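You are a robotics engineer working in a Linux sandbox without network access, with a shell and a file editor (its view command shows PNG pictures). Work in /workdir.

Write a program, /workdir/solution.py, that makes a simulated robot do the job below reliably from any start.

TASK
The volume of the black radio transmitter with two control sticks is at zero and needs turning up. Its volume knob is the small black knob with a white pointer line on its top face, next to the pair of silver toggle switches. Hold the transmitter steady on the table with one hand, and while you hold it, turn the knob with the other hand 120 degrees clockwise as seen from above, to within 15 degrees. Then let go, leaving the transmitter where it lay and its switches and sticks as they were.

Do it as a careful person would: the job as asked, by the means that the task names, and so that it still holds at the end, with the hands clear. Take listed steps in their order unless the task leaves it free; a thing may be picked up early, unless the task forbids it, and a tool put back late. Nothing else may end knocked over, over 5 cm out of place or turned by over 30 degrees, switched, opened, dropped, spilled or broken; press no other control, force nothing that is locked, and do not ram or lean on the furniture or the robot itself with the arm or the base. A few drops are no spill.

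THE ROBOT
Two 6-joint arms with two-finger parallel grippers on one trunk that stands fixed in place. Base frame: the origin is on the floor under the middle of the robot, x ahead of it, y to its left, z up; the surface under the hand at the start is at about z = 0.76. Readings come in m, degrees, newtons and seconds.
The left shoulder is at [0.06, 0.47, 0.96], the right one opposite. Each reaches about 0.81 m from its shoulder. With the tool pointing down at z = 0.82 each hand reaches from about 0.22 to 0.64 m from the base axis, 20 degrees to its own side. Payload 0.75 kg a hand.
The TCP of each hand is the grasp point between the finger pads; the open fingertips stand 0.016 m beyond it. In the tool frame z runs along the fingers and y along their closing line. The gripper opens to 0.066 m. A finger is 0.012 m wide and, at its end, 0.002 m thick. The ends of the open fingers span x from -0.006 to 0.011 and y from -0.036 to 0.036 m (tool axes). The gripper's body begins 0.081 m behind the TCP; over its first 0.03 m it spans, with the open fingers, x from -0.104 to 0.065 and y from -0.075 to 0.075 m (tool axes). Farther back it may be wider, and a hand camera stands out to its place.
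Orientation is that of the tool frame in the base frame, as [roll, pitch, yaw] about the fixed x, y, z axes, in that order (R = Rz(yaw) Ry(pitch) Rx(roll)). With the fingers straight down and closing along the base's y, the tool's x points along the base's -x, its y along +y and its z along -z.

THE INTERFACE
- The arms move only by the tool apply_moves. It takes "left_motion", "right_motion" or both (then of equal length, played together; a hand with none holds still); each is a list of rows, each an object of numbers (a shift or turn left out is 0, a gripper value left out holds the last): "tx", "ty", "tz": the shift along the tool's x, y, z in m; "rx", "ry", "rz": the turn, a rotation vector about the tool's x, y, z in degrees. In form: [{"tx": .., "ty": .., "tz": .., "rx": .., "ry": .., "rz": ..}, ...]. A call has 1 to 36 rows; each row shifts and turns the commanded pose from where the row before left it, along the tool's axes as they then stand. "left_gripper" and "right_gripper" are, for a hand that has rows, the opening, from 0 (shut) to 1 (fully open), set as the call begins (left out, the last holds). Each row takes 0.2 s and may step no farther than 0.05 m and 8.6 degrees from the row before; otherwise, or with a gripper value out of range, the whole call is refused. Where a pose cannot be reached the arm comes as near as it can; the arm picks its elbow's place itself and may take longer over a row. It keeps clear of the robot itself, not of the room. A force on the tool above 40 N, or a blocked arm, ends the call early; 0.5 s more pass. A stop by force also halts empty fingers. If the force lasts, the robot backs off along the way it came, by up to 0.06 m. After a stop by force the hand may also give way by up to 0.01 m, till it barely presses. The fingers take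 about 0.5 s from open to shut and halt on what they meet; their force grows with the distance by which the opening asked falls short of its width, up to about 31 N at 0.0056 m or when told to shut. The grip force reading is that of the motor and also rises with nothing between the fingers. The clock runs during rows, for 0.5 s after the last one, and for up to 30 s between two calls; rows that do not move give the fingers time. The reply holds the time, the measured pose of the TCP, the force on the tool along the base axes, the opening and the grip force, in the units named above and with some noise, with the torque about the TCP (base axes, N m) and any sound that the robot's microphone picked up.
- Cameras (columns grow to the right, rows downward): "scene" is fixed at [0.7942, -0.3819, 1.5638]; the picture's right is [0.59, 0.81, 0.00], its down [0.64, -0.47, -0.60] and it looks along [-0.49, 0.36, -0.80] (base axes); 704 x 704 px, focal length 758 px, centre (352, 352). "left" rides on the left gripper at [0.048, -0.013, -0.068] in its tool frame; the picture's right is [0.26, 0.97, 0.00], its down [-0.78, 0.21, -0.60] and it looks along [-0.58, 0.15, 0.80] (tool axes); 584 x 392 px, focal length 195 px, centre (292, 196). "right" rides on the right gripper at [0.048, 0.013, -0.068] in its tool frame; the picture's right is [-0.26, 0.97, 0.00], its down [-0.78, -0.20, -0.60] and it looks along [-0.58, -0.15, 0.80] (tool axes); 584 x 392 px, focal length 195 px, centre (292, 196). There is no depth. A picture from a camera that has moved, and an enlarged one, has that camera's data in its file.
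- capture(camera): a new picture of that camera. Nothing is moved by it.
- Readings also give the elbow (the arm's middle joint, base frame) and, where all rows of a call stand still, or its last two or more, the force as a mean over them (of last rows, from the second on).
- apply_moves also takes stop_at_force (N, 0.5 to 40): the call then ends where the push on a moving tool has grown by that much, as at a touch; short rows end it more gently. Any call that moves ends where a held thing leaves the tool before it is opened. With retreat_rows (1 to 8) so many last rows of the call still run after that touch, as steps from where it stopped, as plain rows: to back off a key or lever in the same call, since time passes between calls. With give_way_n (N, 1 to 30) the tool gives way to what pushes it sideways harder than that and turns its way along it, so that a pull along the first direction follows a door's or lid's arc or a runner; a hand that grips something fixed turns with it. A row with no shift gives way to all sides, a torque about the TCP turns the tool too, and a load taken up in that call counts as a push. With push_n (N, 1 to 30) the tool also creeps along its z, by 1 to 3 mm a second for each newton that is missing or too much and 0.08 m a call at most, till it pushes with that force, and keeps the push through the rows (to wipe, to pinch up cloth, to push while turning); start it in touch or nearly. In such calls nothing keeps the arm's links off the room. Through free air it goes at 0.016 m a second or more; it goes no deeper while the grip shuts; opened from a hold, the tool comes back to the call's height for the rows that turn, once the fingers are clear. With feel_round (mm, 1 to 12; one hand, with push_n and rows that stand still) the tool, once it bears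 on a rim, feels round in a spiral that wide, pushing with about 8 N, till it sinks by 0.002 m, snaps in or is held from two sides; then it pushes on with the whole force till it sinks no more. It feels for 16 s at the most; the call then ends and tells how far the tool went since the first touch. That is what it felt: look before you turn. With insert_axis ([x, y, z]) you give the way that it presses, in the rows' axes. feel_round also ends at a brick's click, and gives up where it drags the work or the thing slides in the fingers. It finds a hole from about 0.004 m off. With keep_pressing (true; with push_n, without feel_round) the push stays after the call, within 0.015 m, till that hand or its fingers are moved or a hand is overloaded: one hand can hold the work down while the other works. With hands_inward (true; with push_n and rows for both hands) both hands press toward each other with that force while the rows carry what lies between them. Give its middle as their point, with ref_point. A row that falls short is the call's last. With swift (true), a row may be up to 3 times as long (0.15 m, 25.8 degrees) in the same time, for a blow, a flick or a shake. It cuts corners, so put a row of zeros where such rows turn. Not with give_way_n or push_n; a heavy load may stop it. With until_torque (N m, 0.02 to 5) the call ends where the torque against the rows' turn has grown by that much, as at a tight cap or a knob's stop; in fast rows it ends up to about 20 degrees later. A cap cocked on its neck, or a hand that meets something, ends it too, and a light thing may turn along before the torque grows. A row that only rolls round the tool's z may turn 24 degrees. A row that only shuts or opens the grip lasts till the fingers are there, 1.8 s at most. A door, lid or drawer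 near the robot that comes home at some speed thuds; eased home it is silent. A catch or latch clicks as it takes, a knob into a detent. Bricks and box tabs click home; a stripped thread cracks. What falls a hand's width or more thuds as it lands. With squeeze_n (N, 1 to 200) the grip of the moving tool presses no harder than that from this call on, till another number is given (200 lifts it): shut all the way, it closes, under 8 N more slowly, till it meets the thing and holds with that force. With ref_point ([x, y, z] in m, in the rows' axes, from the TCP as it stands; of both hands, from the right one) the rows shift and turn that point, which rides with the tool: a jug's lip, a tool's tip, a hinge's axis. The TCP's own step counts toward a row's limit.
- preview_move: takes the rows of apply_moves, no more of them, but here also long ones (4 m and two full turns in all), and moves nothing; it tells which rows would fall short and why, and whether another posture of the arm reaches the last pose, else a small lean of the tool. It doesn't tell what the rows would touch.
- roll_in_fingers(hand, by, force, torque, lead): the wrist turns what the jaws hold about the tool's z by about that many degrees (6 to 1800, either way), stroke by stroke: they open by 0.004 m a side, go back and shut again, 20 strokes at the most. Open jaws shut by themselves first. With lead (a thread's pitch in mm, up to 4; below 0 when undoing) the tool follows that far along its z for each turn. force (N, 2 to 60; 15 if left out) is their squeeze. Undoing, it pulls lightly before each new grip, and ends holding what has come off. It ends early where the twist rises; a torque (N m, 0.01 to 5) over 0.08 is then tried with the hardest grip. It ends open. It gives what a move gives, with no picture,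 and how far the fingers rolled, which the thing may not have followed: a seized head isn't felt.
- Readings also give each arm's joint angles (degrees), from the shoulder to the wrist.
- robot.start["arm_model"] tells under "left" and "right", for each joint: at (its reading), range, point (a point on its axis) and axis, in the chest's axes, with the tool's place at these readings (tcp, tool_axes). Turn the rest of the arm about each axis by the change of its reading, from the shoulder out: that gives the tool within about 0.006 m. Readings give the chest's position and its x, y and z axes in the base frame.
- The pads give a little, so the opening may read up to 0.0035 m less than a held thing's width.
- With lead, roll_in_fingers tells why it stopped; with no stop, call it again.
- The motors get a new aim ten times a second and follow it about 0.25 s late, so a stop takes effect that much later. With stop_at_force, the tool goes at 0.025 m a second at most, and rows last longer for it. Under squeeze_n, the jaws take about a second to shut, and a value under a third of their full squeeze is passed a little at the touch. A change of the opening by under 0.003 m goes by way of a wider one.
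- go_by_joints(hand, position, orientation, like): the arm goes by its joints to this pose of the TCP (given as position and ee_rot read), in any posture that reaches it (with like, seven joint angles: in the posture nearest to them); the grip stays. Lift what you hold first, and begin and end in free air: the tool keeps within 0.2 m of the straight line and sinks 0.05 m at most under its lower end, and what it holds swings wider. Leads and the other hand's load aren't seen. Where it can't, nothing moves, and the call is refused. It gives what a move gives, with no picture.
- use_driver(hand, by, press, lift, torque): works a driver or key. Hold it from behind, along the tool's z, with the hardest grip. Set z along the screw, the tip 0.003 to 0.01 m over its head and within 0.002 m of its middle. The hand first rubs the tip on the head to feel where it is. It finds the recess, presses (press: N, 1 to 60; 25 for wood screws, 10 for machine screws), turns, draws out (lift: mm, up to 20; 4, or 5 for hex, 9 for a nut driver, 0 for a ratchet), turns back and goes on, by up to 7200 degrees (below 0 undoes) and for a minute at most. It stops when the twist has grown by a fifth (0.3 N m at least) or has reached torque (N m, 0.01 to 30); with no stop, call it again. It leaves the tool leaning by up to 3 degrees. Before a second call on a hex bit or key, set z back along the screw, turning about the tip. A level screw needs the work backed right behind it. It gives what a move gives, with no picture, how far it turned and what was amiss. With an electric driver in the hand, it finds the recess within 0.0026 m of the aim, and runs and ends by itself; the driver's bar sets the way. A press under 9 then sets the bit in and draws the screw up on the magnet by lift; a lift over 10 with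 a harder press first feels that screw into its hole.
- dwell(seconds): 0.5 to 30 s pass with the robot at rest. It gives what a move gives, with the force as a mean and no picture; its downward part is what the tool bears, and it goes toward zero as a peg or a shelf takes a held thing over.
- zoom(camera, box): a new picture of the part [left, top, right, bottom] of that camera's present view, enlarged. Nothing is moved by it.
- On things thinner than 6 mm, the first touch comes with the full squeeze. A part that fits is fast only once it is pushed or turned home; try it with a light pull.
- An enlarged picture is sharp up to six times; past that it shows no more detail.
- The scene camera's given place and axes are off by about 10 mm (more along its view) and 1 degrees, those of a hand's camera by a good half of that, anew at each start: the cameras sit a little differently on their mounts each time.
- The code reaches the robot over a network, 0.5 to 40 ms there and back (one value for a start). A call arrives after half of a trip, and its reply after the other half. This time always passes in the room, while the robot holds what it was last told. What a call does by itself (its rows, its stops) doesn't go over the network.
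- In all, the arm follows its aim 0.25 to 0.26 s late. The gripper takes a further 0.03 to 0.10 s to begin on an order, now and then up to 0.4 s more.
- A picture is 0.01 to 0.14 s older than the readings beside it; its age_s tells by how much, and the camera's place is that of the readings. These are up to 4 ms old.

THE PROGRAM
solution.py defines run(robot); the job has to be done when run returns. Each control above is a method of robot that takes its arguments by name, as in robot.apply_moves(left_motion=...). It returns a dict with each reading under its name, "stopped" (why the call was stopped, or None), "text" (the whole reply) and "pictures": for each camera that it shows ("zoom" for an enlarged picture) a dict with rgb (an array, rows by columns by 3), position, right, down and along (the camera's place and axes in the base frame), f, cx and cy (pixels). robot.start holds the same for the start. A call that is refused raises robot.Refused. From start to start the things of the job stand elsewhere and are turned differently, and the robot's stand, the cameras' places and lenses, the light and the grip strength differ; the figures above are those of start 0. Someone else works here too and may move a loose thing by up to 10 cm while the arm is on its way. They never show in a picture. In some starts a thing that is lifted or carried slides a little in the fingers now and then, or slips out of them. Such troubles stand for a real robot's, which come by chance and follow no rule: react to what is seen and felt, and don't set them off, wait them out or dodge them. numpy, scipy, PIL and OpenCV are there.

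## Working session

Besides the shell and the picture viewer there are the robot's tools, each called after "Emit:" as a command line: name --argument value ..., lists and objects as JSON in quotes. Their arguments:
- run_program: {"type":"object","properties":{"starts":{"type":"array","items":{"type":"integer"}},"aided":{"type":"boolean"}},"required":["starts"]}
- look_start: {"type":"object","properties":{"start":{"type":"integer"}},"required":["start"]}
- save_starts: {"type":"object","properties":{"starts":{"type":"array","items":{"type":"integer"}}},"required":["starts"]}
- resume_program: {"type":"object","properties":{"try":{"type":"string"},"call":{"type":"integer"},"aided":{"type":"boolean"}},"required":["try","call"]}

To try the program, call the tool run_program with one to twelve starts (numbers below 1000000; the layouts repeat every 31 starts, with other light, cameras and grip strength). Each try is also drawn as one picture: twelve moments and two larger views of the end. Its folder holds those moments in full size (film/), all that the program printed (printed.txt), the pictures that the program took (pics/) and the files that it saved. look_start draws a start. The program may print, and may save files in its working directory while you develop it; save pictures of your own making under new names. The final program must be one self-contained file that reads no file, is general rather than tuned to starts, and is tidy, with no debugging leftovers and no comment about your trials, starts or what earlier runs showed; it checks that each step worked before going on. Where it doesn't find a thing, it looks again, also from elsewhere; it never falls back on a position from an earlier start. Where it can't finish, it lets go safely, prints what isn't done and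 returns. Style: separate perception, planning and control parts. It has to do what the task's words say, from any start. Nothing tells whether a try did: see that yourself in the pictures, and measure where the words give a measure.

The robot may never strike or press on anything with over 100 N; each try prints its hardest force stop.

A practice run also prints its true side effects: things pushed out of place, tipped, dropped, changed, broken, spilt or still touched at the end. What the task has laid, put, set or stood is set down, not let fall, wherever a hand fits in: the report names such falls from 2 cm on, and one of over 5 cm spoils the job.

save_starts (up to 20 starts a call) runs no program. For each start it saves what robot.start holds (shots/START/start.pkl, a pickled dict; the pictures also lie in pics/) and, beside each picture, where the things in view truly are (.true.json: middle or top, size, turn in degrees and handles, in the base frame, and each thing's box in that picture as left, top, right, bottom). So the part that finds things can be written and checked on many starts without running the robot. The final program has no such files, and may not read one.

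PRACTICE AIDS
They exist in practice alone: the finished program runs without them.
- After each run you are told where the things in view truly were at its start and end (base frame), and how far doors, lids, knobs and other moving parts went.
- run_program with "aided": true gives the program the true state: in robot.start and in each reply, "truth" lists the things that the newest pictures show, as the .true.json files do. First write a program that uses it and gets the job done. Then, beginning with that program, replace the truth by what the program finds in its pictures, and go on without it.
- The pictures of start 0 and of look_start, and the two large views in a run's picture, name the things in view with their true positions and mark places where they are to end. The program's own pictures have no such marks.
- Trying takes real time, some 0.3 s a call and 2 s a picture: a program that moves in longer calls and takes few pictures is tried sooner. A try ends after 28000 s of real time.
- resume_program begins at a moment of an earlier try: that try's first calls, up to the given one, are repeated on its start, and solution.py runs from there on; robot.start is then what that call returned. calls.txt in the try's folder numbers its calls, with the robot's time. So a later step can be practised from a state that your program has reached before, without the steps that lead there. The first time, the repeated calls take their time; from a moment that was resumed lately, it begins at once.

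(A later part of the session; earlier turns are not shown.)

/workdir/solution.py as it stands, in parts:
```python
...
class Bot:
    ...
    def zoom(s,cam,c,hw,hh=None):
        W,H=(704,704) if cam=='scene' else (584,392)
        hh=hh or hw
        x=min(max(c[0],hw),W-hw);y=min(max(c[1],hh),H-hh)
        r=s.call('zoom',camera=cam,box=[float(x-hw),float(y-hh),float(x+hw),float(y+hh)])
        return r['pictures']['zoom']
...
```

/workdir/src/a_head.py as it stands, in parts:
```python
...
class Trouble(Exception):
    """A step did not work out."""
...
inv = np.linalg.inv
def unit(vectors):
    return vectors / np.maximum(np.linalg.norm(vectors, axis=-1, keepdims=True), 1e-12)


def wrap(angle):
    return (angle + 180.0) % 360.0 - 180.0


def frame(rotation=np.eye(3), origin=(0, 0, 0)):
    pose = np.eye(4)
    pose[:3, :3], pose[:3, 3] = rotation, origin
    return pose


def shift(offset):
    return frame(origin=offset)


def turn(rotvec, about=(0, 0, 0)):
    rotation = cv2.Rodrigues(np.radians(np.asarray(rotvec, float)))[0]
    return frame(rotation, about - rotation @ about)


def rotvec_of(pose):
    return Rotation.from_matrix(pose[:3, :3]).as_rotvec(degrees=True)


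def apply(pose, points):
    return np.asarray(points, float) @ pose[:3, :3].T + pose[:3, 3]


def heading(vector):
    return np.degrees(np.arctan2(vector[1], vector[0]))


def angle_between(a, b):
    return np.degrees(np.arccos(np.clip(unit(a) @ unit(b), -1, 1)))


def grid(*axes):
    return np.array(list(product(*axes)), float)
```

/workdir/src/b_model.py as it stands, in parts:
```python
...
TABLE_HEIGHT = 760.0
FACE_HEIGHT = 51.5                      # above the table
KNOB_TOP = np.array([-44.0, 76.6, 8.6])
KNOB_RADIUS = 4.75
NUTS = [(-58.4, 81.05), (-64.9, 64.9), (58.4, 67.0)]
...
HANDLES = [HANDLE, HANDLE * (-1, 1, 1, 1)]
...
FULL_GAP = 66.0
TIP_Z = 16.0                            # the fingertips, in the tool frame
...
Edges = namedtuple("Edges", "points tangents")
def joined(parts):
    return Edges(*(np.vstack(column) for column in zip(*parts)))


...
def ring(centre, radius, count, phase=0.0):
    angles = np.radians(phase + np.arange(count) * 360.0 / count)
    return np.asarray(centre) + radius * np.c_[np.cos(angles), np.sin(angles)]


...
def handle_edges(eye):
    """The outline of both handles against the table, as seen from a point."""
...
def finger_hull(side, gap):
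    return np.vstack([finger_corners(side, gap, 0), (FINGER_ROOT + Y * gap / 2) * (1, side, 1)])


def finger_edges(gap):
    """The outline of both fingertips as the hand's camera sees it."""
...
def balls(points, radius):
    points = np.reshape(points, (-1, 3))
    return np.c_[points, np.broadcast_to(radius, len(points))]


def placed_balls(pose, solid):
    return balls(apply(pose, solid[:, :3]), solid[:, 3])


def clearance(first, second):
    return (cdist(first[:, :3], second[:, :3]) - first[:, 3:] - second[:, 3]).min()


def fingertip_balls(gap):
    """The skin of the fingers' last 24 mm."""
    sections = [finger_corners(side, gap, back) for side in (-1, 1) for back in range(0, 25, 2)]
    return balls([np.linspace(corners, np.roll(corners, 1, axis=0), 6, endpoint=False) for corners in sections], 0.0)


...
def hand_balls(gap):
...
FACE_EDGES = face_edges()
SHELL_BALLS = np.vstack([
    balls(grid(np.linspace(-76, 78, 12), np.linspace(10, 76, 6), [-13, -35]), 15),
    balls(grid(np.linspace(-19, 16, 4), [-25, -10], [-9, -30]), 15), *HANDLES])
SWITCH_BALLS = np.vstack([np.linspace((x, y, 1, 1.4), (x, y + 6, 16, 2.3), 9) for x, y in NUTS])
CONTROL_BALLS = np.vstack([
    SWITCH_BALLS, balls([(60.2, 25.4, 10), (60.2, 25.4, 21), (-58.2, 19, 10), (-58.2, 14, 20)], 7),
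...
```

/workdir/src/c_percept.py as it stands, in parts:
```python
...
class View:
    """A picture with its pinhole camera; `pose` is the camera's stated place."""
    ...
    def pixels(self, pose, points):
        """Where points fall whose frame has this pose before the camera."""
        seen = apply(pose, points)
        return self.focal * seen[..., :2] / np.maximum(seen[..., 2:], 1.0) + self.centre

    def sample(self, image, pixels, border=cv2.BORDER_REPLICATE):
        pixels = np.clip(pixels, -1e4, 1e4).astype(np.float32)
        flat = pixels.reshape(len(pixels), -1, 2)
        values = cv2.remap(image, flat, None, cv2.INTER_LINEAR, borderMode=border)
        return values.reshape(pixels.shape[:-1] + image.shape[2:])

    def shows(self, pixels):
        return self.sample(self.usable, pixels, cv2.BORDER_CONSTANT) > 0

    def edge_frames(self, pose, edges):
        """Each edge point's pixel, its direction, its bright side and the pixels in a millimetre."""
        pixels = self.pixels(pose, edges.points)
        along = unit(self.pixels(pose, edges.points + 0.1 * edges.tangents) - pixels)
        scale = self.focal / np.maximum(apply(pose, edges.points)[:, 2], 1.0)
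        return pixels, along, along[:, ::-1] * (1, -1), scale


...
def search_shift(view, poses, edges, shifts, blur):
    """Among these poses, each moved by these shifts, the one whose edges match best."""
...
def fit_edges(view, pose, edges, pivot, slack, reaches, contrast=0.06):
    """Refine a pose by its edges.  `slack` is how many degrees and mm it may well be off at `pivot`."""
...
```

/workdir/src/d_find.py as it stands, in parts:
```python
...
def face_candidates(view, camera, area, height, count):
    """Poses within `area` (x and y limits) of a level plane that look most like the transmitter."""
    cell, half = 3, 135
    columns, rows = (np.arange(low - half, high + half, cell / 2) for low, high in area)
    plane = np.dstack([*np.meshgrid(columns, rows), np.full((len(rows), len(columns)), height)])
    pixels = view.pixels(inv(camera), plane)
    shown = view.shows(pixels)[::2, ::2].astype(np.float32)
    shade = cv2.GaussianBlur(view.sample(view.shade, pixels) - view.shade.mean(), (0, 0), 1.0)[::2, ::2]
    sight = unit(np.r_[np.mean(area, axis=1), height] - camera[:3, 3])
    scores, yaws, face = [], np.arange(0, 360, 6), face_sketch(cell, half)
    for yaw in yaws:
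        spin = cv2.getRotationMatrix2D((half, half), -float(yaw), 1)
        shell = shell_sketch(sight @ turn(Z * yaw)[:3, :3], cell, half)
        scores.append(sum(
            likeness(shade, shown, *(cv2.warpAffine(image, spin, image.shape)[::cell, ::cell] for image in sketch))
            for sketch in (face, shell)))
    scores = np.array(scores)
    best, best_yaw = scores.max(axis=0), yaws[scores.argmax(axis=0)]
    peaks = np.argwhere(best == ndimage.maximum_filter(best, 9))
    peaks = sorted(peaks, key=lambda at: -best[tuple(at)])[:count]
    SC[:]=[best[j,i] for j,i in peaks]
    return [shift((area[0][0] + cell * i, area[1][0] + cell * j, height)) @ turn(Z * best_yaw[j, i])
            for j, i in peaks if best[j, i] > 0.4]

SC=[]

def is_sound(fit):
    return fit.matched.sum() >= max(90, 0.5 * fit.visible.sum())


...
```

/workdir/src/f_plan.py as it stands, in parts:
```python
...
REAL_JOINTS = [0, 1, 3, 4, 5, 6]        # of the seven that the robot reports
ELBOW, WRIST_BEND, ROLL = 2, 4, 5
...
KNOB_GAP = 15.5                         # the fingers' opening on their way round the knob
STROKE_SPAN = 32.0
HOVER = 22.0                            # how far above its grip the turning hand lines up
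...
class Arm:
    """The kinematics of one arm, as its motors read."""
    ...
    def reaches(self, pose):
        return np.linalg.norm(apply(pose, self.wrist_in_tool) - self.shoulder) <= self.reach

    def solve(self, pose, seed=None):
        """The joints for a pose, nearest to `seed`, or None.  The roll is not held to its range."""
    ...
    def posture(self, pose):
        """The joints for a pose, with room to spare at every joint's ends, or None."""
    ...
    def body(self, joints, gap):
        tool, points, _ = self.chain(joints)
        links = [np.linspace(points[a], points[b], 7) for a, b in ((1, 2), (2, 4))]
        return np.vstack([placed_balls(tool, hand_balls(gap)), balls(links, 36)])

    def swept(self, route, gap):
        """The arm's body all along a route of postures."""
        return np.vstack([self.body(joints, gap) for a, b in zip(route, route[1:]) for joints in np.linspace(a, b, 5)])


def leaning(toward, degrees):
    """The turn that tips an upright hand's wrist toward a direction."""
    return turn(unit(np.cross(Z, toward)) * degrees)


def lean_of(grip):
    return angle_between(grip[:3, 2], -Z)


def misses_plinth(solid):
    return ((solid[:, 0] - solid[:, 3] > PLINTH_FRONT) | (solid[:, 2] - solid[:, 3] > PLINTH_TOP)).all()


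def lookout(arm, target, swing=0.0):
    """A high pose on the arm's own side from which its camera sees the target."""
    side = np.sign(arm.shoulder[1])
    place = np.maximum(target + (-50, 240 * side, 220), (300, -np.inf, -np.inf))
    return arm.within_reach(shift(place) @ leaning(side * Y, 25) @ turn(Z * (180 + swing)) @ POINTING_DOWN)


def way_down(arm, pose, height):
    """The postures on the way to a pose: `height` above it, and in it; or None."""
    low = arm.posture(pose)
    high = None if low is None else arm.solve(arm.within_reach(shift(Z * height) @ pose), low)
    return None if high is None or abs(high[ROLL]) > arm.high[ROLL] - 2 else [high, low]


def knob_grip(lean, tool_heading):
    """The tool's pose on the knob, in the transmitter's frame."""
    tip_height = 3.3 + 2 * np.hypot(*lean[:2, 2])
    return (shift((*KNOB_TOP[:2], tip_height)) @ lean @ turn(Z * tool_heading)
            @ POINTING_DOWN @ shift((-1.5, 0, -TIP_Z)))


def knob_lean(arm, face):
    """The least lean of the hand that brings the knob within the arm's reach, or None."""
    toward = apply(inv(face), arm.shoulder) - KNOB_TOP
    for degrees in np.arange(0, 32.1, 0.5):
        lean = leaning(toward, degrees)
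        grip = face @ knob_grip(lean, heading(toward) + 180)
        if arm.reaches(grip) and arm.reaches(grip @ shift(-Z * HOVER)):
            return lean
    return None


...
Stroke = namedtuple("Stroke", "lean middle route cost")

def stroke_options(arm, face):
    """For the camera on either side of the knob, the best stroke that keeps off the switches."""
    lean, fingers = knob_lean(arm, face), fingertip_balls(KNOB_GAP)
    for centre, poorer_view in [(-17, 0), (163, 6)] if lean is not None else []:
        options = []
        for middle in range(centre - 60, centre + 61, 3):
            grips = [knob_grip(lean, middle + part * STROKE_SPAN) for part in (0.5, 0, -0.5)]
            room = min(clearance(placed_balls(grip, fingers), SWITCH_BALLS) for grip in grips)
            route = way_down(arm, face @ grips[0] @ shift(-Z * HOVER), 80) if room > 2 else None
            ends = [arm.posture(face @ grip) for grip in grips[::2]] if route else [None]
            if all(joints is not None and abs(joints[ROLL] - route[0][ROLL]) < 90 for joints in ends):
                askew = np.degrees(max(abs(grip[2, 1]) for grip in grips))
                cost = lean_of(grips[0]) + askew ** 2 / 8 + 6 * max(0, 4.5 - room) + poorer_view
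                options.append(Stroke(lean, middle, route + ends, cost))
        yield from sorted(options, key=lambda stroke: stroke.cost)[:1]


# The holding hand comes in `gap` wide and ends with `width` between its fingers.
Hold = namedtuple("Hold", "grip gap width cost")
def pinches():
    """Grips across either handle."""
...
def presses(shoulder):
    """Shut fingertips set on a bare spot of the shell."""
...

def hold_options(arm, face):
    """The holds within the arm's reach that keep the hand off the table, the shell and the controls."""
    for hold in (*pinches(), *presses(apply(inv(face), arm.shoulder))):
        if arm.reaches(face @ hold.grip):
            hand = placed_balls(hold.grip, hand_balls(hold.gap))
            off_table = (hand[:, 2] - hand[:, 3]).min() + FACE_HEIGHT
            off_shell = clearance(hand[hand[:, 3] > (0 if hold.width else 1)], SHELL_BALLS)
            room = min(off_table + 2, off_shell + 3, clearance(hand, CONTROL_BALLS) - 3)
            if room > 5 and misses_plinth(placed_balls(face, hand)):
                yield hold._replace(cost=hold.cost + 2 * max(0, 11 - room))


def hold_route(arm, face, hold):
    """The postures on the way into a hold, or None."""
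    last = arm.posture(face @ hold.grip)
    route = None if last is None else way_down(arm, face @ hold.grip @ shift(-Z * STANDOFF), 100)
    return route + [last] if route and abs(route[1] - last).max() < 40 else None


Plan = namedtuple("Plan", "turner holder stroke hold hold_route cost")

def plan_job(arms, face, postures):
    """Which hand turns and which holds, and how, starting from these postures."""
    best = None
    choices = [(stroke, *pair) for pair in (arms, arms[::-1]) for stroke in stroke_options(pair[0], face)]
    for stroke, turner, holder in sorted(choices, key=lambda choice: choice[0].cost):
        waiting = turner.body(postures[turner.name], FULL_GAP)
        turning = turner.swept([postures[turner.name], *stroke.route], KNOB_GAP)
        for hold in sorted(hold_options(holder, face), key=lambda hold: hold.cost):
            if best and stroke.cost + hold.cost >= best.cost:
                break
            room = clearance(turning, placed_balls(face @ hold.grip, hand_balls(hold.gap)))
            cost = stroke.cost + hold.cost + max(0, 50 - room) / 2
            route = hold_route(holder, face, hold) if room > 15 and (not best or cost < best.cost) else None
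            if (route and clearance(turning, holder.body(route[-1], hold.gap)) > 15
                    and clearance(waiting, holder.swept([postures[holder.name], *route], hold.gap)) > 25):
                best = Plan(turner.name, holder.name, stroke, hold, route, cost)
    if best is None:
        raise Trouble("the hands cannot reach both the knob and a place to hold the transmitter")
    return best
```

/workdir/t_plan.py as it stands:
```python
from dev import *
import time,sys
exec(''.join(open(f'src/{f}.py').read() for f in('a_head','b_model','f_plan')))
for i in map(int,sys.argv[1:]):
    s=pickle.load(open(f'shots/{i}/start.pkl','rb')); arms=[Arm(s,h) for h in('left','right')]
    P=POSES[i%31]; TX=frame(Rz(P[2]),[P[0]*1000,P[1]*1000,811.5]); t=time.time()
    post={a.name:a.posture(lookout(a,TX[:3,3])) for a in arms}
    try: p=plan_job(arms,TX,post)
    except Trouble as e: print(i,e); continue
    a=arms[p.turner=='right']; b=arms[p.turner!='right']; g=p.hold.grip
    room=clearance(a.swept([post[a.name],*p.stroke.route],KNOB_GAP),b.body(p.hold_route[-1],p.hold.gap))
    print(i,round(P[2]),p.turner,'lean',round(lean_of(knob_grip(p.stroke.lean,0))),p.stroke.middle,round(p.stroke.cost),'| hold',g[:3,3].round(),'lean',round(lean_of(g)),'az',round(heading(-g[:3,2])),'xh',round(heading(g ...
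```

```bash
cd /workdir && python - <<'EOF'
f=open('src/f_plan.py').read()
i=f.index('def stroke_options('); j=f.index('# The holding hand comes in')
f=f[:i]+'''def stroke_route(arm, face, lean, middle):
    """The postures on the way to the knob and at both ends of a stroke, or None."""
    first, last = (face @ knob_grip(lean, middle + end * STROKE_SPAN / 2) for end in (1, -1))
    route, ends = way_down(arm, first @ shift(-Z * HOVER), 80), [arm.posture(first), arm.posture(last)]
    fits = route and all(joints is not None and abs(joints[ROLL] - route[0][ROLL]) < 90 for joints in ends)
    return route + ends if fits else None


def stroke_options(arm, face):
    """For the camera on either side of the knob, the best stroke that keeps off the switches."""
    lean = knob_lean(arm, face)
    if lean is None:
        return
    headings, fingers = np.arange(-89, 271, 4), fingertip_balls(KNOB_GAP)
    grips = [knob_grip(lean, tool_heading) for tool_heading in headings]
    rooms = np.array([clearance(placed_balls(grip, fingers), BY_THE_KNOB_BALLS) for grip in grips])
    askew = np.degrees([grip[2, 1] for grip in grips])
    costs = np.where(rooms > 2, lean_of(grips[0]) + askew ** 2 / 8 + 8 * np.maximum(4.5 - rooms, 0), np.inf)
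    costs = ndimage.maximum_filter1d(costs, round(STROKE_SPAN / 4) + 1, mode="wrap")
    for side, poorer_view in ((headings < 90, 0), (headings > 90, 6)):
        for cost, middle in sorted(zip(costs[side], headings[side])):
            route = stroke_route(arm, face, lean, middle) if cost < np.inf else None
            if route:
                yield Stroke(lean, middle, route, cost + poorer_view)
                break


'''+f[j:]
f=f.replace("knob_grip(lean, heading(toward) + 180)","knob_grip(lean, heading(toward))")
i=f.index('def hold_options('); j=f.index('def hold_route(')
f=f[:i]+'''def room_round(hand, hold):
    """How far the holding hand keeps off the table, the shell and the controls."""
    off_table = (hand[:, 2] - hand[:, 3]).min() + FACE_HEIGHT
    off_shell = clearance(hand if hold.width else hand[hand[:, 3] > 1], SHELL_BALLS)
    return min(off_table + 2, off_shell + 3, clearance(hand, CONTROL_BALLS) - 3)


'''+f[j:]
i=f.index('def plan_job(')
f=f[:i]+'''def plans_with(stroke, turner, holder, face, postures, limit):
    """Ever better plans that use this stroke and cost less than `limit`."""
    waiting = turner.body(postures[turner.name], FULL_GAP)
    turning = turner.swept([postures[turner.name], *stroke.route], KNOB_GAP)
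    for hold in sorted([*pinches(), *presses(apply(inv(face), holder.shoulder))], key=lambda hold: hold.cost):
        if stroke.cost + hold.cost >= limit or not holder.reaches(face @ hold.grip):
            continue
        hand = placed_balls(hold.grip, hand_balls(hold.gap))
        room, hand = room_round(hand, hold), placed_balls(face, hand)
        apart = clearance(turning, hand)
        cost = stroke.cost + hold.cost + 2 * max(0, 11 - room) + max(0, 50 - apart) / 2
        if room < 5 or apart < 15 or cost >= limit or not misses_plinth(hand):
            continue
        route = hold_route(holder, face, hold)
        if (route and clearance(turning, holder.body(route[-1], hold.gap)) > 15
                and clearance(waiting, holder.swept([postures[holder.name], *route], hold.gap)) > 25):
            limit = cost
            yield Plan(turner.name, holder.name, stroke, hold, route, cost)


def plan_job(arms, face, postures):
    """Which hand turns and which holds, and how, starting from these postures."""
    choices = [(stroke, *pair) for pair in (arms, arms[::-1]) for stroke in stroke_options(pair[0], face)]
    plans = []
    for stroke, turner, holder in sorted(choices, key=lambda choice: choice[0].cost):
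        limit = plans[-1].cost if plans else np.inf
        if stroke.cost < limit:
            plans += plans_with(stroke, turner, holder, face, postures, limit)
    if not plans:
        raise Trouble("the hands cannot reach both the knob and a place to hold the transmitter")
    return plans[-1]


'''
open('src/f_plan.py','w').write(f)
b=open('src/b_model.py').read()
b=b.replace("CONTROL_BALLS = np.vstack([","""BY_THE_KNOB_BALLS = np.vstack([
    SWITCH_BALLS, balls([(*at, 2) for at in ring(NUTS[0], 4.1, 12)], 0.5),
    balls([(*at, 3) for at in ring((-24.5, 69), 6.5, 24)] + [(-31, y, 3) for y in range(55, 69, 2)], 1.5)])
CONTROL_BALLS = np.vstack([""")
open('src/b_model.py','w').write(b)
EOF
export OMP_NUM_THREADS=1; (python t_plan.py $(seq 0 15) > /tmp/a.txt 2>&1 & python t_plan.py $(seq 16 30) > /tmp/b.txt 2>&1; wait); cat /tmp/a.txt /tmp/b.txt
```

```text
0 70 left lean 19 3 58 | hold [-86. -44. -20.] lean 14 az -158 xh 69 w 34.0 cost 5 [30. 61. 42. 13. 71. 68.] room 50 10.7
1 -164 left lean 0 -17 0 | hold [83. 57. 15.] lean 40 az 74 xh 153 w 0.0 cost 43 [  66.   45.   75.   35.   27. -127.] room 18 9.8
2 115 right lean 0 -17 0 | hold [ 88. -63. -25.] lean 0 az -180 xh 103 w 29.0 cost 0 [41. 37. 89.  0. 54. 79.] room 62 12.7
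3 39 left lean 0 -17 0 | hold [-89. -67. -28.] lean 30 az -103 xh 77 w 29.0 cost 6 [33. 46. 79. 36. 57. 77.] room 59 3.4
4 61 left lean 0 -17 0 | hold [-89. -66. -27.] lean 20 az -103 xh 77 w 29.0 cost 4 [34. 62. 42. 20. 81. 72.] room 45 3.4
5 28 left lean 0 -17 0 | hold [-89. -67. -28.] lean 30 az -103 xh 77 w 29.0 cost 6 [ 35.  31. 108.  48.  40.  73.] room 59 5.9
6 80 left lean 14 -5 35 | hold [-90. -52. -23.] lean 20 az 165 xh 75 w 31.0 cost 8 [32. 62. 41. 13. 60. 52.] room 43 12.6
7 158 right lean 0 -17 0 | hold [ 88. -63. -25.] lean 0 az -180 xh 103 w 29.0 cost 0 [ 48.  41.  82.   0.  57. 129.] room 62 3.7
8 58 left lean 0 -17 0 | hold [-89. -57. -25.] lean 31 az -121 xh 81 w 31.0 cost 8 [35. 60. 50. 34. 69. 67.] room 49 3.5
9 148 left lean 0 -17 0 | hold [84. 61. 12.] lean 55 az 77 xh 157 w 0.0 cost 48 [ 72.  58.  59. -63.  25.   4.] room 26 3.8
10 123 right lean 1 -17 3 | hold [ 88. -63. -25.] lean 0 az -180 xh 103 w 29.0 cost 0 [36. 59. 45.  0. 75. 81.] room 65 2.7
11 124 right lean 0 -17 0 | hold [ 88. -63. -25.] lean 0 az -180 xh 103 w 29.0 cost 0 [44. 49. 66.  0. 65. 91.] room 62 2.1
12 99 right lean 0 -17 0 | hold [ 88. -63. -25.] lean 0 az -180 xh 103 w 29.0 cost 0 [40. 53. 58.  0. 69. 62.] room 62 1.8
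13 70 left lean 0 -17 0 | hold [-89. -66. -27.] lean 20 az -103 xh 77 w 29.0 cost 4 [39. 60. 48. 19. 80. 67.] room 45 2.1
14 152 right lean 4 -17 6 | hold [ 88. -63. -25.] lean 0 az -180 xh 103 w 29.0 cost 0 [ 41.  40.  84.   0.  56. 115.] room 66 2.1
15 73 left lean 0 -17 0 | hold [-97. -49.  -5.] lean 50 az -177 xh 91 w 0.0 cost 47 [50. 58. 59. 52. 25. 27.] room 49 3.9
16 34 left lean 12 -21 30 | hold [-89. -66. -27.] lean 20 az -103 xh 77 w 29.0 cost 4 [29. 63. 41. 21. 75. 92.] room 69 3.0
17 36 left lean 7 -17 13 | hold [-89. -65. -26.] lean 10 az -103 xh 77 w 29.0 cost 2 [32. 33. 97. 13. 49. 90.] room 49 9.3
18 135 right lean 12 -21 31 | hold [ 88. -63. -25.] lean 0 az -180 xh 103 w 29.0 cost 0 [ 31.  28. 107.   0.  45.  89.] room 81 7.0
19 57 left lean 3 -17 4 | hold [-89. -66. -27.] lean 20 az -103 xh 77 w 29.0 cost 4 [30. 52. 63. 20. 71. 68.] room 51 3.3
20 84 left lean 0 -17 0 | hold [-88. -56. -24.] lean 22 az -130 xh 79 w 31.0 cost 6 [36. 64. 39. 22. 81. 51.] room 35 4.1
21 70 left lean 5 -17 7 | hold [-88. -45. -22.] lean 28 az -156 xh 74 w 34.0 cost 10 [31. 63. 42. 28. 64. 61.] room 36 5.7
22 125 right lean 12 -21 29 | hold [ 85. -42. -20.] lean 10 az 23 xh 113 w 34.0 cost 4 [35. 54. 55. -1. 61. 93.] room 65 3.5
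23 148 right lean 0 -17 0 | hold [ 88. -63. -25.] lean 0 az -180 xh 103 w 29.0 cost 0 [ 52.  48.  67.   0.  64. 123.] room 62 2.7
24 19 left lean 9 -21 28 | hold [-89. -65. -26.] lean 10 az -103 xh 77 w 29.0 cost 2 [ 35.  53.  59.  10.  64. 115.] room 49 2.8
25 44 left lean 0 -17 0 | hold [-89. -67. -28.] lean 30 az -103 xh 77 w 29.0 cost 6 [31. 61. 47. 31. 74. 80.] room 59 3.3
26 68 left lean 0 -17 0 | hold [-97. -50.  -5.] lean 50 az -174 xh -3 w 0.0 cost 47 [ 49.  62.  50.  45.  28. 128.] room 52 6.1
27 92 right lean 3 -17 8 | hold [ 80. -30.  10.] lean 35 az 31 xh 30 w 0.0 cost 42 [ 33.  62.  39.  19.  47. -34.] room 52 8.9
28 22 left lean 0 -17 0 | hold [-89. -67. -28.] lean 30 az -103 xh 77 w 29.0 cost 6 [ 40.  32. 108.  50.  34.  81.] room 59 5.8
29 134 right lean 0 -17 0 | hold [ 88. -63. -25.] lean 0 az -180 xh 103 w 29.0 cost 0 [40. 40. 84.  0. 56. 97.] room 62 2.8
30 64 left lean 1 -17 2 | hold [-88. -63. -25.] lean 0 az -180 xh 77 w 29.0 cost 0 [38. 62. 40.  0. 78. 77.] room 34 3.2
```

```bash
cd /workdir && python - <<'EOF'
c=open('src/c_percept.py').read()
c=c.replace('''    def edge_frames(self''','''    def hide_hull(self, pose, points):
        cv2.fillConvexPoly(self.usable, cv2.convexHull(np.int32(self.pixels(pose, points))), 0)

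    def hide_balls(self, pose, solid):
        seen = placed_balls(pose, solid)
        for centre, (depth, radius) in zip(self.pixels(pose, solid[:, :3]), seen[:, 2:]):
            if depth > 2 * radius:
                cv2.circle(self.usable, tuple(np.int32(centre)), int(self.focal * (radius + 6) / depth), 0, -1)

    def edge_frames(self''') if 'hide_hull' not in c else c
open('src/c_percept.py','w').write(c)
d=open('src/d_find.py').read()
d=d.replace("    SC[:]=[best[j,i] for j,i in peaks]\n","").replace("\nSC=[]\n","\n")
d=d[:d.index('def is_sound')]+'''def fit_transmitter(view, pose, leeway, with_handles=False):
    """The transmitter's pose before the camera, from one off by up to `leeway` millimetres; or None."""
    edges = joined([FACE_EDGES, handle_edges(inv(pose)[:3, 3])]) if with_handles else FACE_EDGES
    in_view = edges.points[view.shows(view.pixels(pose, edges.points))]
    if len(in_view) < 60:
        return None
    pivot = in_view.mean(axis=0)
    if leeway > 3:
        steps = np.arange(-leeway, leeway + 1, 1.5)
        sight = unit(inv(pose)[:3, 3] - pivot)
        starts = [pose @ shift(sight * nearer) @ turn(Z * yaw, pivot)
                  for yaw in (-5, -2.5, 0, 2.5, 5) for nearer in np.linspace(-leeway, leeway, 5)]
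        pose = search_shift(view, starts, Edges(*(part[::2] for part in edges)), grid(steps, steps, [0]), 1.2)
    if with_handles:
        fit = fit_edges(view, pose, edges, pivot, (1, 4), (5, 4, 3, 2.5))
    else:
        fit = fit_edges(view, pose, edges, pivot, (4, 10), (4, 3, 2, 1.2, 0.8, 0.6))
    DBG("fit", fit.matched.sum(), fit.visible.sum(), round(fit.spread, 2), view=view, pose=fit.pose, edges=edges, fit=fit)
    return fit.pose if fit.matched.sum() >= max(50, 0.55 * fit.visible.sum()) else None


def fit_fingers(view, pose, gap):
    """The tool's pose before its own camera, from the outline of the fingers; or None."""
    edges, steps = finger_edges(gap), np.arange(-18, 19, 1.5)
    pose = search_shift(view, [pose], edges, grid(steps, steps, steps), 1.0)
    fit = fit_edges(view, pose, edges, Z * TIP_Z, (0.5, 5), (3, 2, 1, 0.6), contrast=0.3)
    DBG("fingers", fit.matched.sum(), fit.visible.sum(), round(fit.spread, 2), view=view, pose=fit.pose, edges=edges, fit=fit)
    return fit.pose if fit.matched.reshape(2, -1).mean(axis=1).min() > 0.8 else None


def read_pointer(view, pose):
    """The heading of the knob's white line on the transmitter's face, or None."""
    steps = np.arange(-5.5, 5.5, 0.08)
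    offsets = np.dstack([*np.meshgrid(steps, steps), np.zeros((len(steps), len(steps)))])
    shade = view.sample(view.shade, view.pixels(pose, KNOB_TOP + offsets))
    on_knob = np.linalg.norm(offsets, axis=2) < KNOB_RADIUS + 0.2
    dark, bright = np.percentile(shade[on_knob], (40, 98))
    blobs, _ = ndimage.label(on_knob & (shade > 0.4 * dark + 0.6 * bright))
    if bright - dark < 0.4:
        return None
    line = offsets[blobs == np.bincount(blobs[blobs > 0]).argmax()][:, :2]
    variances, axes = np.linalg.eigh(np.cov(line.T))
    (width, length), (aside, outward) = np.sqrt(12 * variances), line.mean(axis=0) @ axes
    DBG("pointer", np.round([width, length, aside, outward, bright - dark], 2), image=shade)
    sound = width < 1.7 and 3 < length < 5.5 and abs(aside) < 1 and abs(outward) > 1.2
    return heading(axes[:, 1] * outward) if sound else None


'''
open('src/d_find.py','w').write(d)
EOF
cat > src/g_control.py <<'EOF'
# --------------------------------------------------------------------------
# Control
# --------------------------------------------------------------------------

TURN = 120.0
TURN_TOLERANCE = 3.0
KNOB_SQUEEZE, HANDLE_SQUEEZE = 14.0, 18.0       # newtons
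BEAR_DOWN = 5.0                         # the holding hand aims this far below where it rests
JOINT_LAG = np.array([0.17, 1.0, 0.45, 0.1, 0.25, 0.45])    # friction leaves each joint this far behind
TABLE_AREA = ((200, 750), (-350, 400))
MOST_ROWS = 36


def row_between(start, end):
    step = inv(start) @ end
    return dict(zip(("tx", "ty", "tz", "rx", "ry", "rz"), map(float, np.r_[step[:3, 3] / 1000, rotvec_of(step)])))


class Link:
    """The robot and its newest readings."""

    def __init__(self, robot):
        self.robot, self.start, self.readings = robot, robot.start, robot.start

    def act(self, control, **arguments):
        self.readings = getattr(self.robot, control)(**arguments)
        return self.readings

    def view(self, camera):
        return View(self.robot.capture(camera=camera)["pictures"][camera])

    def close_view(self, camera, pixels):
        """The part of a camera's picture round these pixels, enlarged."""
        size = View(self.start["pictures"][camera]).size
        low, high = (np.clip(end, 0, size) for end in (pixels.min(axis=0), pixels.max(axis=0)))
        half = size / 2 * np.clip(((high - low) / size).max(), 1 / 6, 0.98)
        centre = np.clip((low + high) / 2, half + 1, size - half - 1)
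        box = [round(float(edge)) for edge in np.r_[centre - half, centre + half]]
        return View(self.robot.zoom(camera=camera, box=box)["pictures"]["zoom"])


class Hand:
    """Moves one arm and its fingers, making up for the friction in its joints."""

    def __init__(self, link, name):
        self.link, self.name, self.arm = link, name, Arm(link.start, name)
        self.aim = self.joints
        self.lag = 0.85 * JOINT_LAG
        self.way_back = []

    def reading(self, key):
        return self.link.readings[f"{self.name}_{key}"]

    @property
    def pose(self):
        rotation = Rotation.from_euler("xyz", self.reading("ee_rot"), degrees=True).as_matrix()
        return frame(rotation, 1000 * np.array(self.reading("position")))

    @property
    def joints(self):
        rounded = np.array(self.reading("joint angles"))[REAL_JOINTS]
        exact = self.arm.solve(self.pose, rounded)
        return rounded if exact is None else exact

    @property
    def gap(self):
        return 1000 * self.reading("finger_gap")

    def send(self, rows, **options):
        for at in range(0, len(rows), MOST_ROWS):
            reply = self.link.act("apply_moves", **{f"{self.name}_motion": rows[at:at + MOST_ROWS]}, **options)
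            self.check(reply)

    def check(self, reply):
        if reply["stopped"] or "out of reach" in reply["text"]:
            self.aim = self.joints
            raise Trouble(f"the {self.name} hand was held up ({reply['stopped'] or 'out of reach'})")

    def follow(self, path):
        """Go through these postures, one a row.  Each joint's aim leads it by its lag until it is there."""
        steps = np.diff([self.joints, *path], axis=0)
        leads = self.lag * np.sign(steps) * (abs(steps.sum(axis=0)) > 0.06 * self.lag)
        aims = [self.aim, *(path + leads), path[-1] + leads[-1], path[-1] + leads[-1], path[-1]]
        poses = [self.arm.pose(joints) for joints in aims]
        self.send([row_between(a, b) for a, b in zip(poses, poses[1:])])
        self.aim = path[-1]
        DBG(self.name, "moved", steps.sum(axis=0), "short", (self.aim - self.joints) * np.sign(leads[-1]), "lag", self.lag,
            "err", self.pose[:3, 3] - poses[-1][:3, 3], "F", self.reading("force"), "t", self.link.readings["time"])
        return np.sign(leads[-1]) * (abs(steps.sum(axis=0)) > 0.3 * self.lag)

    def travel(self, joints):
        """A long move through free air."""
        poses = [self.arm.pose(between) for between in np.linspace(self.joints, joints, 11)]
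        steps = [inv(a) @ b for a, b in zip(poses, poses[1:])]
        rows = 10 * max(max(np.linalg.norm(step[:3, 3]) / 25, np.linalg.norm(rotvec_of(step)) / 6) for step in steps)
        self.follow(np.linspace(self.joints, joints, int(rows) + 2)[1:])

    def travel_anew(self, joints):
        """A long move by the robot's own joint control, after which its aim is known exactly."""
        pose = self.arm.pose(joints)
        angles = Rotation.from_matrix(pose[:3, :3]).as_euler("xyz", degrees=True)
        self.check(self.link.act("go_by_joints", hand=self.name, position=(pose[:3, 3] / 1000).tolist(),
                                 orientation=angles.tolist(), like=np.insert(joints, ELBOW, 0).tolist()))
        self.aim = joints

    def glide(self, pose, free=True):
        """A short straight move.  One that touches nothing also teaches the joints' lag."""
        start, path = self.pose, [self.joints]
        step = inv(start) @ pose
        rows = 1 + int(max(np.linalg.norm(step[:3, 3]) / 7, np.linalg.norm(rotvec_of(step)) / 5))
        for part in np.linspace(0, 1, rows + 1)[1:]:
            path.append(self.arm.solve(start @ shift(part * step[:3, 3]) @ turn(part * rotvec_of(step)), path[-1]))
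            if path[-1] is None:
                raise Trouble(f"the {self.name} hand cannot reach far enough")
        directions = self.follow(np.array(path[1:]))
        if free:
            shortfall = directions * (self.aim - self.joints)
            self.lag = np.clip(self.lag + 0.6 * shortfall, 0.3 * JOINT_LAG, 2 * JOINT_LAG)

    def settle(self, pose):
        for _ in range(3):
            self.glide(pose)
            if np.linalg.norm(self.pose[:3, 3] - pose[:3, 3]) < 0.5:
                break

    def open(self, gap):
        self.send([{}] * 3, **{f"{self.name}_gripper": gap / FULL_GAP})
        if abs(self.gap - gap) > 1:
            self.send([{}] * 4)
        if abs(self.gap - gap) > 2.5:
            raise Trouble(f"the {self.name} hand's fingers did not go to their opening")

    def shut(self, newtons):
        self.send([{}] * 5, **{f"{self.name}_gripper": 0.0}, squeeze_n=newtons)
        for _ in range(4):
            before = self.gap
            self.send([{}])
            DBG("shut", before, self.gap, self.reading("grasp_force"))
            if abs(self.gap - before) < 0.3:
                break


class Eye:
    """A hand's camera.  It keeps the transmitter's place in the terms of that hand's readings."""

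    def __init__(self, hand):
        self.hand, self.link, self.name = hand, hand.link, hand.name
        self.wide = View(self.link.start["pictures"][self.name])
        self.stated_mount = inv(self.wide.pose) @ hand.pose
        self.mount = None               # the tool's true pose before the camera
        self.backdrop = None
        self.droop = np.eye(3)          # the turn from the tool as it reads to the tool as it is
        self.face = None

    def true_tool(self, reading):
        return frame(self.droop @ reading[:3, :3], reading[:3, 3])

    def camera(self, reading):
        return self.true_tool(reading) @ inv(self.mount)

    def reading_at(self, grip):
        """What the motors read when the tool has this pose in the transmitter's frame."""
        tool = self.face @ grip
        return frame(self.droop.T @ tool[:3, :3], tool[:3, 3])

    def calibrate(self):
        """Find the fingers in the picture.  Pictures add up, so that they stand out of any dark backdrop."""
        spread = finger_edges(FULL_GAP).points[:, None] + grid(*[(-8, 8)] * 3)
        view = self.link.close_view(self.name, self.wide.pixels(self.stated_mount, spread.reshape(-1, 3)))
        view.shade = self.backdrop = view.shade if self.backdrop is None else np.maximum(view.shade, self.backdrop)
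        self.mount = fit_fingers(view, self.stated_mount, self.hand.gap)

    def masked(self, view, others):
        for side in (-1, 1):
            view.hide_hull(self.mount, finger_hull(side, self.hand.gap))
        view.hide_balls(inv(self.camera(view.pose @ self.stated_mount)), others)
        return view

    def look(self, others, leeway, about=FACE_EDGES.points, with_handles=False):
        """Look for the transmitter near its last place.  Gives the view and its pose before the camera, or None."""
        expected = inv(self.camera(self.hand.pose)) @ self.face
        spread = about[:, None] + grid(*[(-leeway, leeway)] * 2, [0])
        view = self.masked(self.link.close_view(self.name, self.wide.pixels(expected, spread.reshape(-1, 3))), others)
        reading = view.pose @ self.stated_mount
        seen = fit_transmitter(view, inv(self.camera(reading)) @ self.face, leeway, with_handles)
        if seen is None:
            return None
        normal = (reading @ inv(self.mount) @ seen)[:3, 2]
        self.droop = leaning(-normal, angle_between(normal, Z))[:3, :3]
        before, self.face = self.face, self.camera(reading) @ seen
        DBG(self.name, "face", self.face[:3, 3], round(heading(self.face[:3, 0]), 1), "change", self.face[:3, 3] - before[:3, 3],
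            "droop", rotvec_of(self.droop), "tool", (inv(seen) @ self.mount)[:3, 3])
        return view, seen

    def search(self, others, area):
        """Look for the transmitter anywhere in an area of the table."""
        view = self.masked(self.link.view(self.name), others)
        camera = self.camera(view.pose @ self.stated_mount)
        for self.face in face_candidates(view, camera, area, TABLE_HEIGHT + FACE_HEIGHT, count=2):
            if self.look(others, leeway=12):
                return True
        return False


def spot_from_scene(link):
    """Roughly where the scene camera sees the transmitter, or None."""
    view = link.view("scene")
    for candidate in face_candidates(view, view.pose, TABLE_AREA, TABLE_HEIGHT + FACE_HEIGHT, count=3):
        if fit_transmitter(view, inv(view.pose) @ candidate, leeway=9) is not None:
            return candidate[:3, 3]
    return None


class Job:
    """The steps of the job, in their order."""

    def __init__(self, robot):
        self.link = Link(robot)
        self.hands = {name: Hand(self.link, name) for name in ("left", "right")}
        self.eyes = {name: Eye(hand) for name, hand in self.hands.items()}
        self.plan = None
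        self.zero = None                # the pointer's heading before any turn
        self.turned = 0.0

    def other_arm(self, name):
        other = self.hands["left" if name == "right" else "right"]
        return other.arm.body(other.joints, round(other.gap))

    def survey(self):
        """Bring both hands to their lookouts and find the transmitter with each one's camera."""
        for eye in self.eyes.values():
            eye.hand.open(FULL_GAP)
            if eye.mount is None:
                eye.calibrate()
        spot = spot_from_scene(self.link)
        area = TABLE_AREA if spot is None else [(at - 140, at + 140) for at in spot[:2]]
        target = np.array([450, 50, TABLE_HEIGHT + FACE_HEIGHT]) if spot is None else spot
        for hand in sorted(self.hands.values(), key=lambda hand: abs(hand.pose[1, 3] - target[1])):
            self.go_to_lookout(hand, target, 0)
        for name, eye in self.eyes.items():
            for swing in (0, 35, -35, 70):
                if swing:
                    self.go_to_lookout(eye.hand, target, swing)
                if eye.mount is None:
                    eye.calibrate()
                if eye.mount is not None and eye.search(self.other_arm(name), area):
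                    break
                area = TABLE_AREA if eye.mount is not None else area
            else:
                raise Trouble(f"the {name} hand's camera does not find the transmitter")

    @staticmethod
    def go_to_lookout(hand, target, swing):
        joints = hand.arm.posture(lookout(hand.arm, target, swing))
        if joints is None:
            raise Trouble(f"the {hand.name} hand cannot reach its lookout")
        hand.travel_anew(joints)

    def make_plan(self):
        face = self.eyes["left"].face.copy()
        face[:3, 3] = np.mean([eye.face[:3, 3] for eye in self.eyes.values()], axis=0)
        postures = {name: hand.aim for name, hand in self.hands.items()}
        self.plan = plan_job([hand.arm for hand in self.hands.values()], face, postures)
        DBG("PLAN", self.plan.turner, "lean", lean_of(knob_grip(self.plan.stroke.lean, 0)), self.plan.stroke.middle, "hold", self.plan.hold.grip[:3, 3],
            lean_of(self.plan.hold.grip), self.plan.hold.width)

    def look(self, name, **how):
        sighting = self.eyes[name].look(self.other_arm(name), **how)
        if sighting is None:
            raise Trouble(f"the {name} hand's camera does not see the transmitter where it was")
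        return sighting

    def take_hold(self):
        name, hold = self.plan.holder, self.plan.hold
        hand, eye = self.hands[name], self.eyes[name]
        hand.open(hold.gap)
        for joints in self.plan.hold_route[:2]:
            hand.way_back.append(hand.aim)
            hand.travel(joints)
        nearby = np.vstack([FACE_EDGES.points, *(handle[:, :3] for handle in HANDLES)])
        self.look(name, leeway=18, about=nearby, with_handles=True)
        hand.glide(eye.reading_at(hold.grip @ shift(-Z * 35)))
        self.look(name, leeway=6, about=nearby, with_handles=True)
        hand.settle(eye.reading_at(shift(Z * (0 if hold.width else 3)) @ hold.grip))
        if hold.width:
            hand.shut(HANDLE_SQUEEZE)
        self.bear_down()

    def is_held(self):
        hand, width = self.hands[self.plan.holder], self.plan.hold.width
        DBG("held?", hand.pose[:3, 3] - hand.arm.pose(hand.aim)[:3, 3], hand.gap, hand.reading("force"))
        if abs(hand.gap - width) > 9:
            raise Trouble("the handle is not between the fingers")
        return hand.pose[2, 3] - hand.arm.pose(hand.aim)[2, 3] > 0.6 * BEAR_DOWN

    def bear_down(self):
        """Lower the holding hand's aim until the hand stays above it, resting on the transmitter."""
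        hand = self.hands[self.plan.holder]
        for _ in range(4):
            hand.glide(shift(-Z * BEAR_DOWN) @ hand.pose, free=False)
            self.link.act("dwell", seconds=1)
            if self.is_held():
                return
        raise Trouble("the holding hand does not come to rest on the transmitter")

    def look_at_knob(self, leeway=3):
        """The tool's pose in the transmitter's frame.  Also reads how far the knob has gone."""
        name = self.plan.turner
        about = KNOB_TOP + grid((-28, 60), (-45, 12), [-8])
        view, seen = self.look(name, leeway=leeway, about=about)
        pointer = read_pointer(view, seen)
        if pointer is not None:
            self.zero = pointer if self.zero is None else self.zero
            self.turned = wrap(self.zero - pointer - TURN) + TURN
        DBG("POINTER", pointer, self.turned)
        return inv(seen) @ self.eyes[name].mount, pointer is not None

    def line_up(self, grip, tolerance):
        """Steer the turning hand to a pose by its camera."""
        hand, eye = self.hands[self.plan.turner], self.eyes[self.plan.turner]
        for _ in range(5):
            hand.settle(eye.reading_at(grip))
            tool, pointer_read = self.look_at_knob()
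            tips = [apply(pose, Z * TIP_Z) for pose in (tool, grip)]
            DBG("line up", tips[0] - tips[1], rotvec_of(inv(grip) @ tool))
            if pointer_read and np.linalg.norm(tips[0] - tips[1]) < tolerance:
                return
        raise Trouble("the turning hand does not line up with the knob")

    def reach_knob(self):
        hand, stroke = self.hands[self.plan.turner], self.plan.stroke
        hand.open(KNOB_GAP)
        hand.way_back.append(hand.aim)
        hand.travel(stroke.route[0])
        self.look(hand.name, leeway=21)
        hand.way_back.append(hand.aim)
        grip = knob_grip(stroke.lean, stroke.middle)
        self.line_up(grip @ shift(-Z * HOVER), tolerance=2)
        self.line_up(grip @ shift(-Z * 8), tolerance=1)

    def turn_knob(self):
        hand, eye, stroke = self.hands[self.plan.turner], self.eyes[self.plan.turner], self.plan.stroke
        for _ in range(10):
            left_over = TURN - self.turned
            if abs(left_over) < TURN_TOLERANCE:
                return
            roll = np.clip(left_over / np.ceil(abs(left_over) / STROKE_SPAN - 0.1), -STROKE_SPAN, STROKE_SPAN)
            first, last = (knob_grip(stroke.lean, stroke.middle + end * roll / 2) for end in (1, -1))
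            self.line_up(first, tolerance=0.9)
            if not self.is_held():
                self.bear_down()
            hand.shut(KNOB_SQUEEZE)
            if not 5 < hand.gap < 13:
                raise Trouble("the knob is not between the fingers")
            hand.glide(eye.reading_at(last), free=False)
            hand.open(KNOB_GAP)
            self.look_at_knob()
        raise Trouble("the knob does not follow the fingers")

    def withdraw(self, name, gap, distance):
        """Open a hand, draw it straight back and take it out the way it came."""
        hand = self.hands[name]
        if hand.way_back:
            hand.glide(hand.pose, free=False)
            hand.open(gap)
            hand.glide(hand.pose @ shift(-Z * distance), free=False)
        while hand.way_back:
            hand.travel(hand.way_back.pop())

    def let_go(self):
        if self.plan:
            self.withdraw(self.plan.turner, KNOB_GAP, HOVER)
            self.withdraw(self.plan.holder, self.plan.hold.gap, 35)


def run(robot):
    job = Job(robot)
    for _ in range(1):
        try:
            job.survey()
            job.make_plan()
            job.take_hold()
            job.reach_knob()
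            job.turn_knob()
        except (Trouble, robot.Refused) as trouble:
            print("TROUBLE", trouble)
        job.let_go()
    print(f"turned {job.turned:.1f}")
EOF
cat > src/z_debug.py <<'EOF'


_N = [0]
def DBG(*args, view=None, pose=None, edges=None, fit=None, image=None):
    np.set_printoptions(precision=2, suppress=True, linewidth=250)
    _N[0] += 1
    if view is not None:
        im = (255 * (view.rgb / 255.) ** .6).astype(np.uint8)
        im[view.usable == 0] //= np.array([1, 2, 2], np.uint8)
        im = cv2.resize(im, None, fx=2, fy=2)
        for p, m, v in zip(view.pixels(pose, edges.points), fit.matched, fit.visible):
            if v: cv2.circle(im, tuple(np.int32(np.round(2 * p + .5))), 2, (0, 255, 0) if m else (255, 0, 0), -1)
        cv2.imwrite(f"d{_N[0]:03d}_{args[0]}.jpg", im[..., ::-1])
    if image is not None:
        cv2.imwrite(f"d{_N[0]:03d}_{args[0]}.jpg", cv2.normalize(image, None, 0, 255, cv2.NORM_MINMAX)[::-1].astype(np.uint8))
    with open("debug.txt", "a") as f:
        print(_N[0], *args, file=f)
EOF
cat > build.sh <<'EOF'
#!/bin/bash
cd /workdir; cat src/a_head.py src/b_model.py src/c_percept.py src/d_find.py src/f_plan.py src/g_control.py src/z_debug.py > solution.py; python -m py_compile solution.py
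EOF
chmod +x build.sh; ./build.sh; wc -l solution.py
```

```text
1092 solution.py
```

Emit:
run_program --starts '[12]'

```text
start 12: the program ran to its end; ended at 113 s after 76 calls; force stops 0; side effects: none; picture: runs/009_start12/film.png
truly, at the start (base frame, m): radio transmitter middle [0.436, 0.013, 0.786], turned 99.0 degrees; transmitter volume knob middle [0.367, -0.043, 0.815], turned to 0.0 degrees (shut 0.0, open 240.0); pitch stick middle [0.401, 0.068, 0.83], turned to 0.0 degrees (shut 0.0, open 25.0); transmitter backlight switch middle [0.357, 0.059, 0.82], turned to -22.0 degrees (shut -22.0, open 22.0); roll gimbal middle [0.401, 0.068, 0.811], turned to -0.0 degrees (shut 0.0, open 25.0); transmitter power button middle [0.456, 0.036, 0.816], slid to -0.0 (shut 0.0, open 0.001); transmitter mode switch middle [0.379, -0.062, 0.82], turned to -22.0 degrees (shut -22.0, open 22.0); transmitter arm switch middle [0.362, -0.058, 0.82], turned to -22.0 degrees (shut -22.0, open 22.0); transmitter bind button middle [0.458, 0.022, 0.816], slid to -0.0 (shut 0.0, open 0.001); throttle stick middle [0.43, -0.047, 0.828], turned to -25.0 degrees (shut -25.0, open 25.0); transmitter beeper button middle [0.461, 0.008, 0.816], slid to -0.0 (shut 0.0, open 0.001); transmitter calibrate button middle [0.463, -0.005, 0.816], slid to -0.0 (shut 0.0, open 0.001); yaw gimbal middle [0.421, -0.048, 0.811], turned to 0.0 degrees (shut 0.0, open 25.0)
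truly, at the end (base frame, m): radio transmitter middle [0.434, 0.014, 0.786], turned 100.0 degrees; transmitter volume knob middle [0.366, -0.042, 0.815], turned to 0.0 degrees (shut 0.0, open 240.0); pitch stick middle [0.399, 0.069, 0.83], turned to -0.0 degrees (shut 0.0, open 25.0); transmitter backlight switch middle [0.355, 0.06, 0.82], turned to -22.0 degrees (shut -22.0, open 22.0); roll gimbal middle [0.399, 0.069, 0.811], turned to 0.0 degrees (shut 0.0, open 25.0); transmitter mode switch middle [0.378, -0.061, 0.82], turned to -22.0 degrees (shut -22.0, open 22.0); transmitter arm switch middle [0.361, -0.058, 0.82], turned to -22.0 degrees (shut -22.0, open 22.0); throttle stick middle [0.428, -0.046, 0.828], turned to -25.0 degrees (shut -25.0, open 25.0); yaw gimbal middle [0.419, -0.047, 0.811], turned to 0.0 degrees (shut 0.0, open 25.0); transmitter power button middle [0.454, 0.037, 0.816], slid to -0.0 (shut 0.0, open 0.001); transmitter bind button middle [0.456, 0.023, 0.816], slid to -0.0 (shut 0.0, open 0.001); transmitter beeper button middle [0.459, 0.01, 0.816], slid to -0.0 (shut 0.0, open 0.001); transmitter calibrate button middle [0.461, -0.004, 0.816], slid to -0.0 (shut 0.0, open 0.001); blue battery plug middle [0.588, -0.484, 0.764], turned -6.0 degrees; front right motor middle [0.787, 0.327, 0.97], turned to -0.0 degrees (shut 0.0, open 360.0)
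truly, parts that move: transmitter volume knob turns from 0 (shut) to 240 (open) degrees: 0 at the start, 0 to 0 on the way, 0 at the end; pitch stick turns from 0 (shut) to 25 (open) degrees: 0 at the start, 0 to 0 on the way, -0 at the end; transmitter backlight switch turns from -22 (shut) to 22 (open) degrees: -22 at the start, -22 to -22 on the way, -22 at the end; roll gimbal turns from 0 (shut) to 25 (open) degrees: -0 at the start, -0 to -0 on the way, 0 at the end; transmitter power button slides from 0 (shut) to 1 (open) mm: -0 at the start, -0 to -0 on the way, -0 at the end; transmitter mode switch turns from -22 (shut) to 22 (open) degrees: -22 at the start, -22 to -22 on the way, -22 at the end; transmitter arm switch turns from -22 (shut) to 22 (open) degrees: -22 at the start, -22 to -22 on the way, -22 at the end; transmitter bind button slides from 0 (shut) to 1 (open) mm: -0 at the start, -0 to -0 on the way, -0 at the end
TROUBLE the turning hand does not line up with the knob
turned 0.3
```

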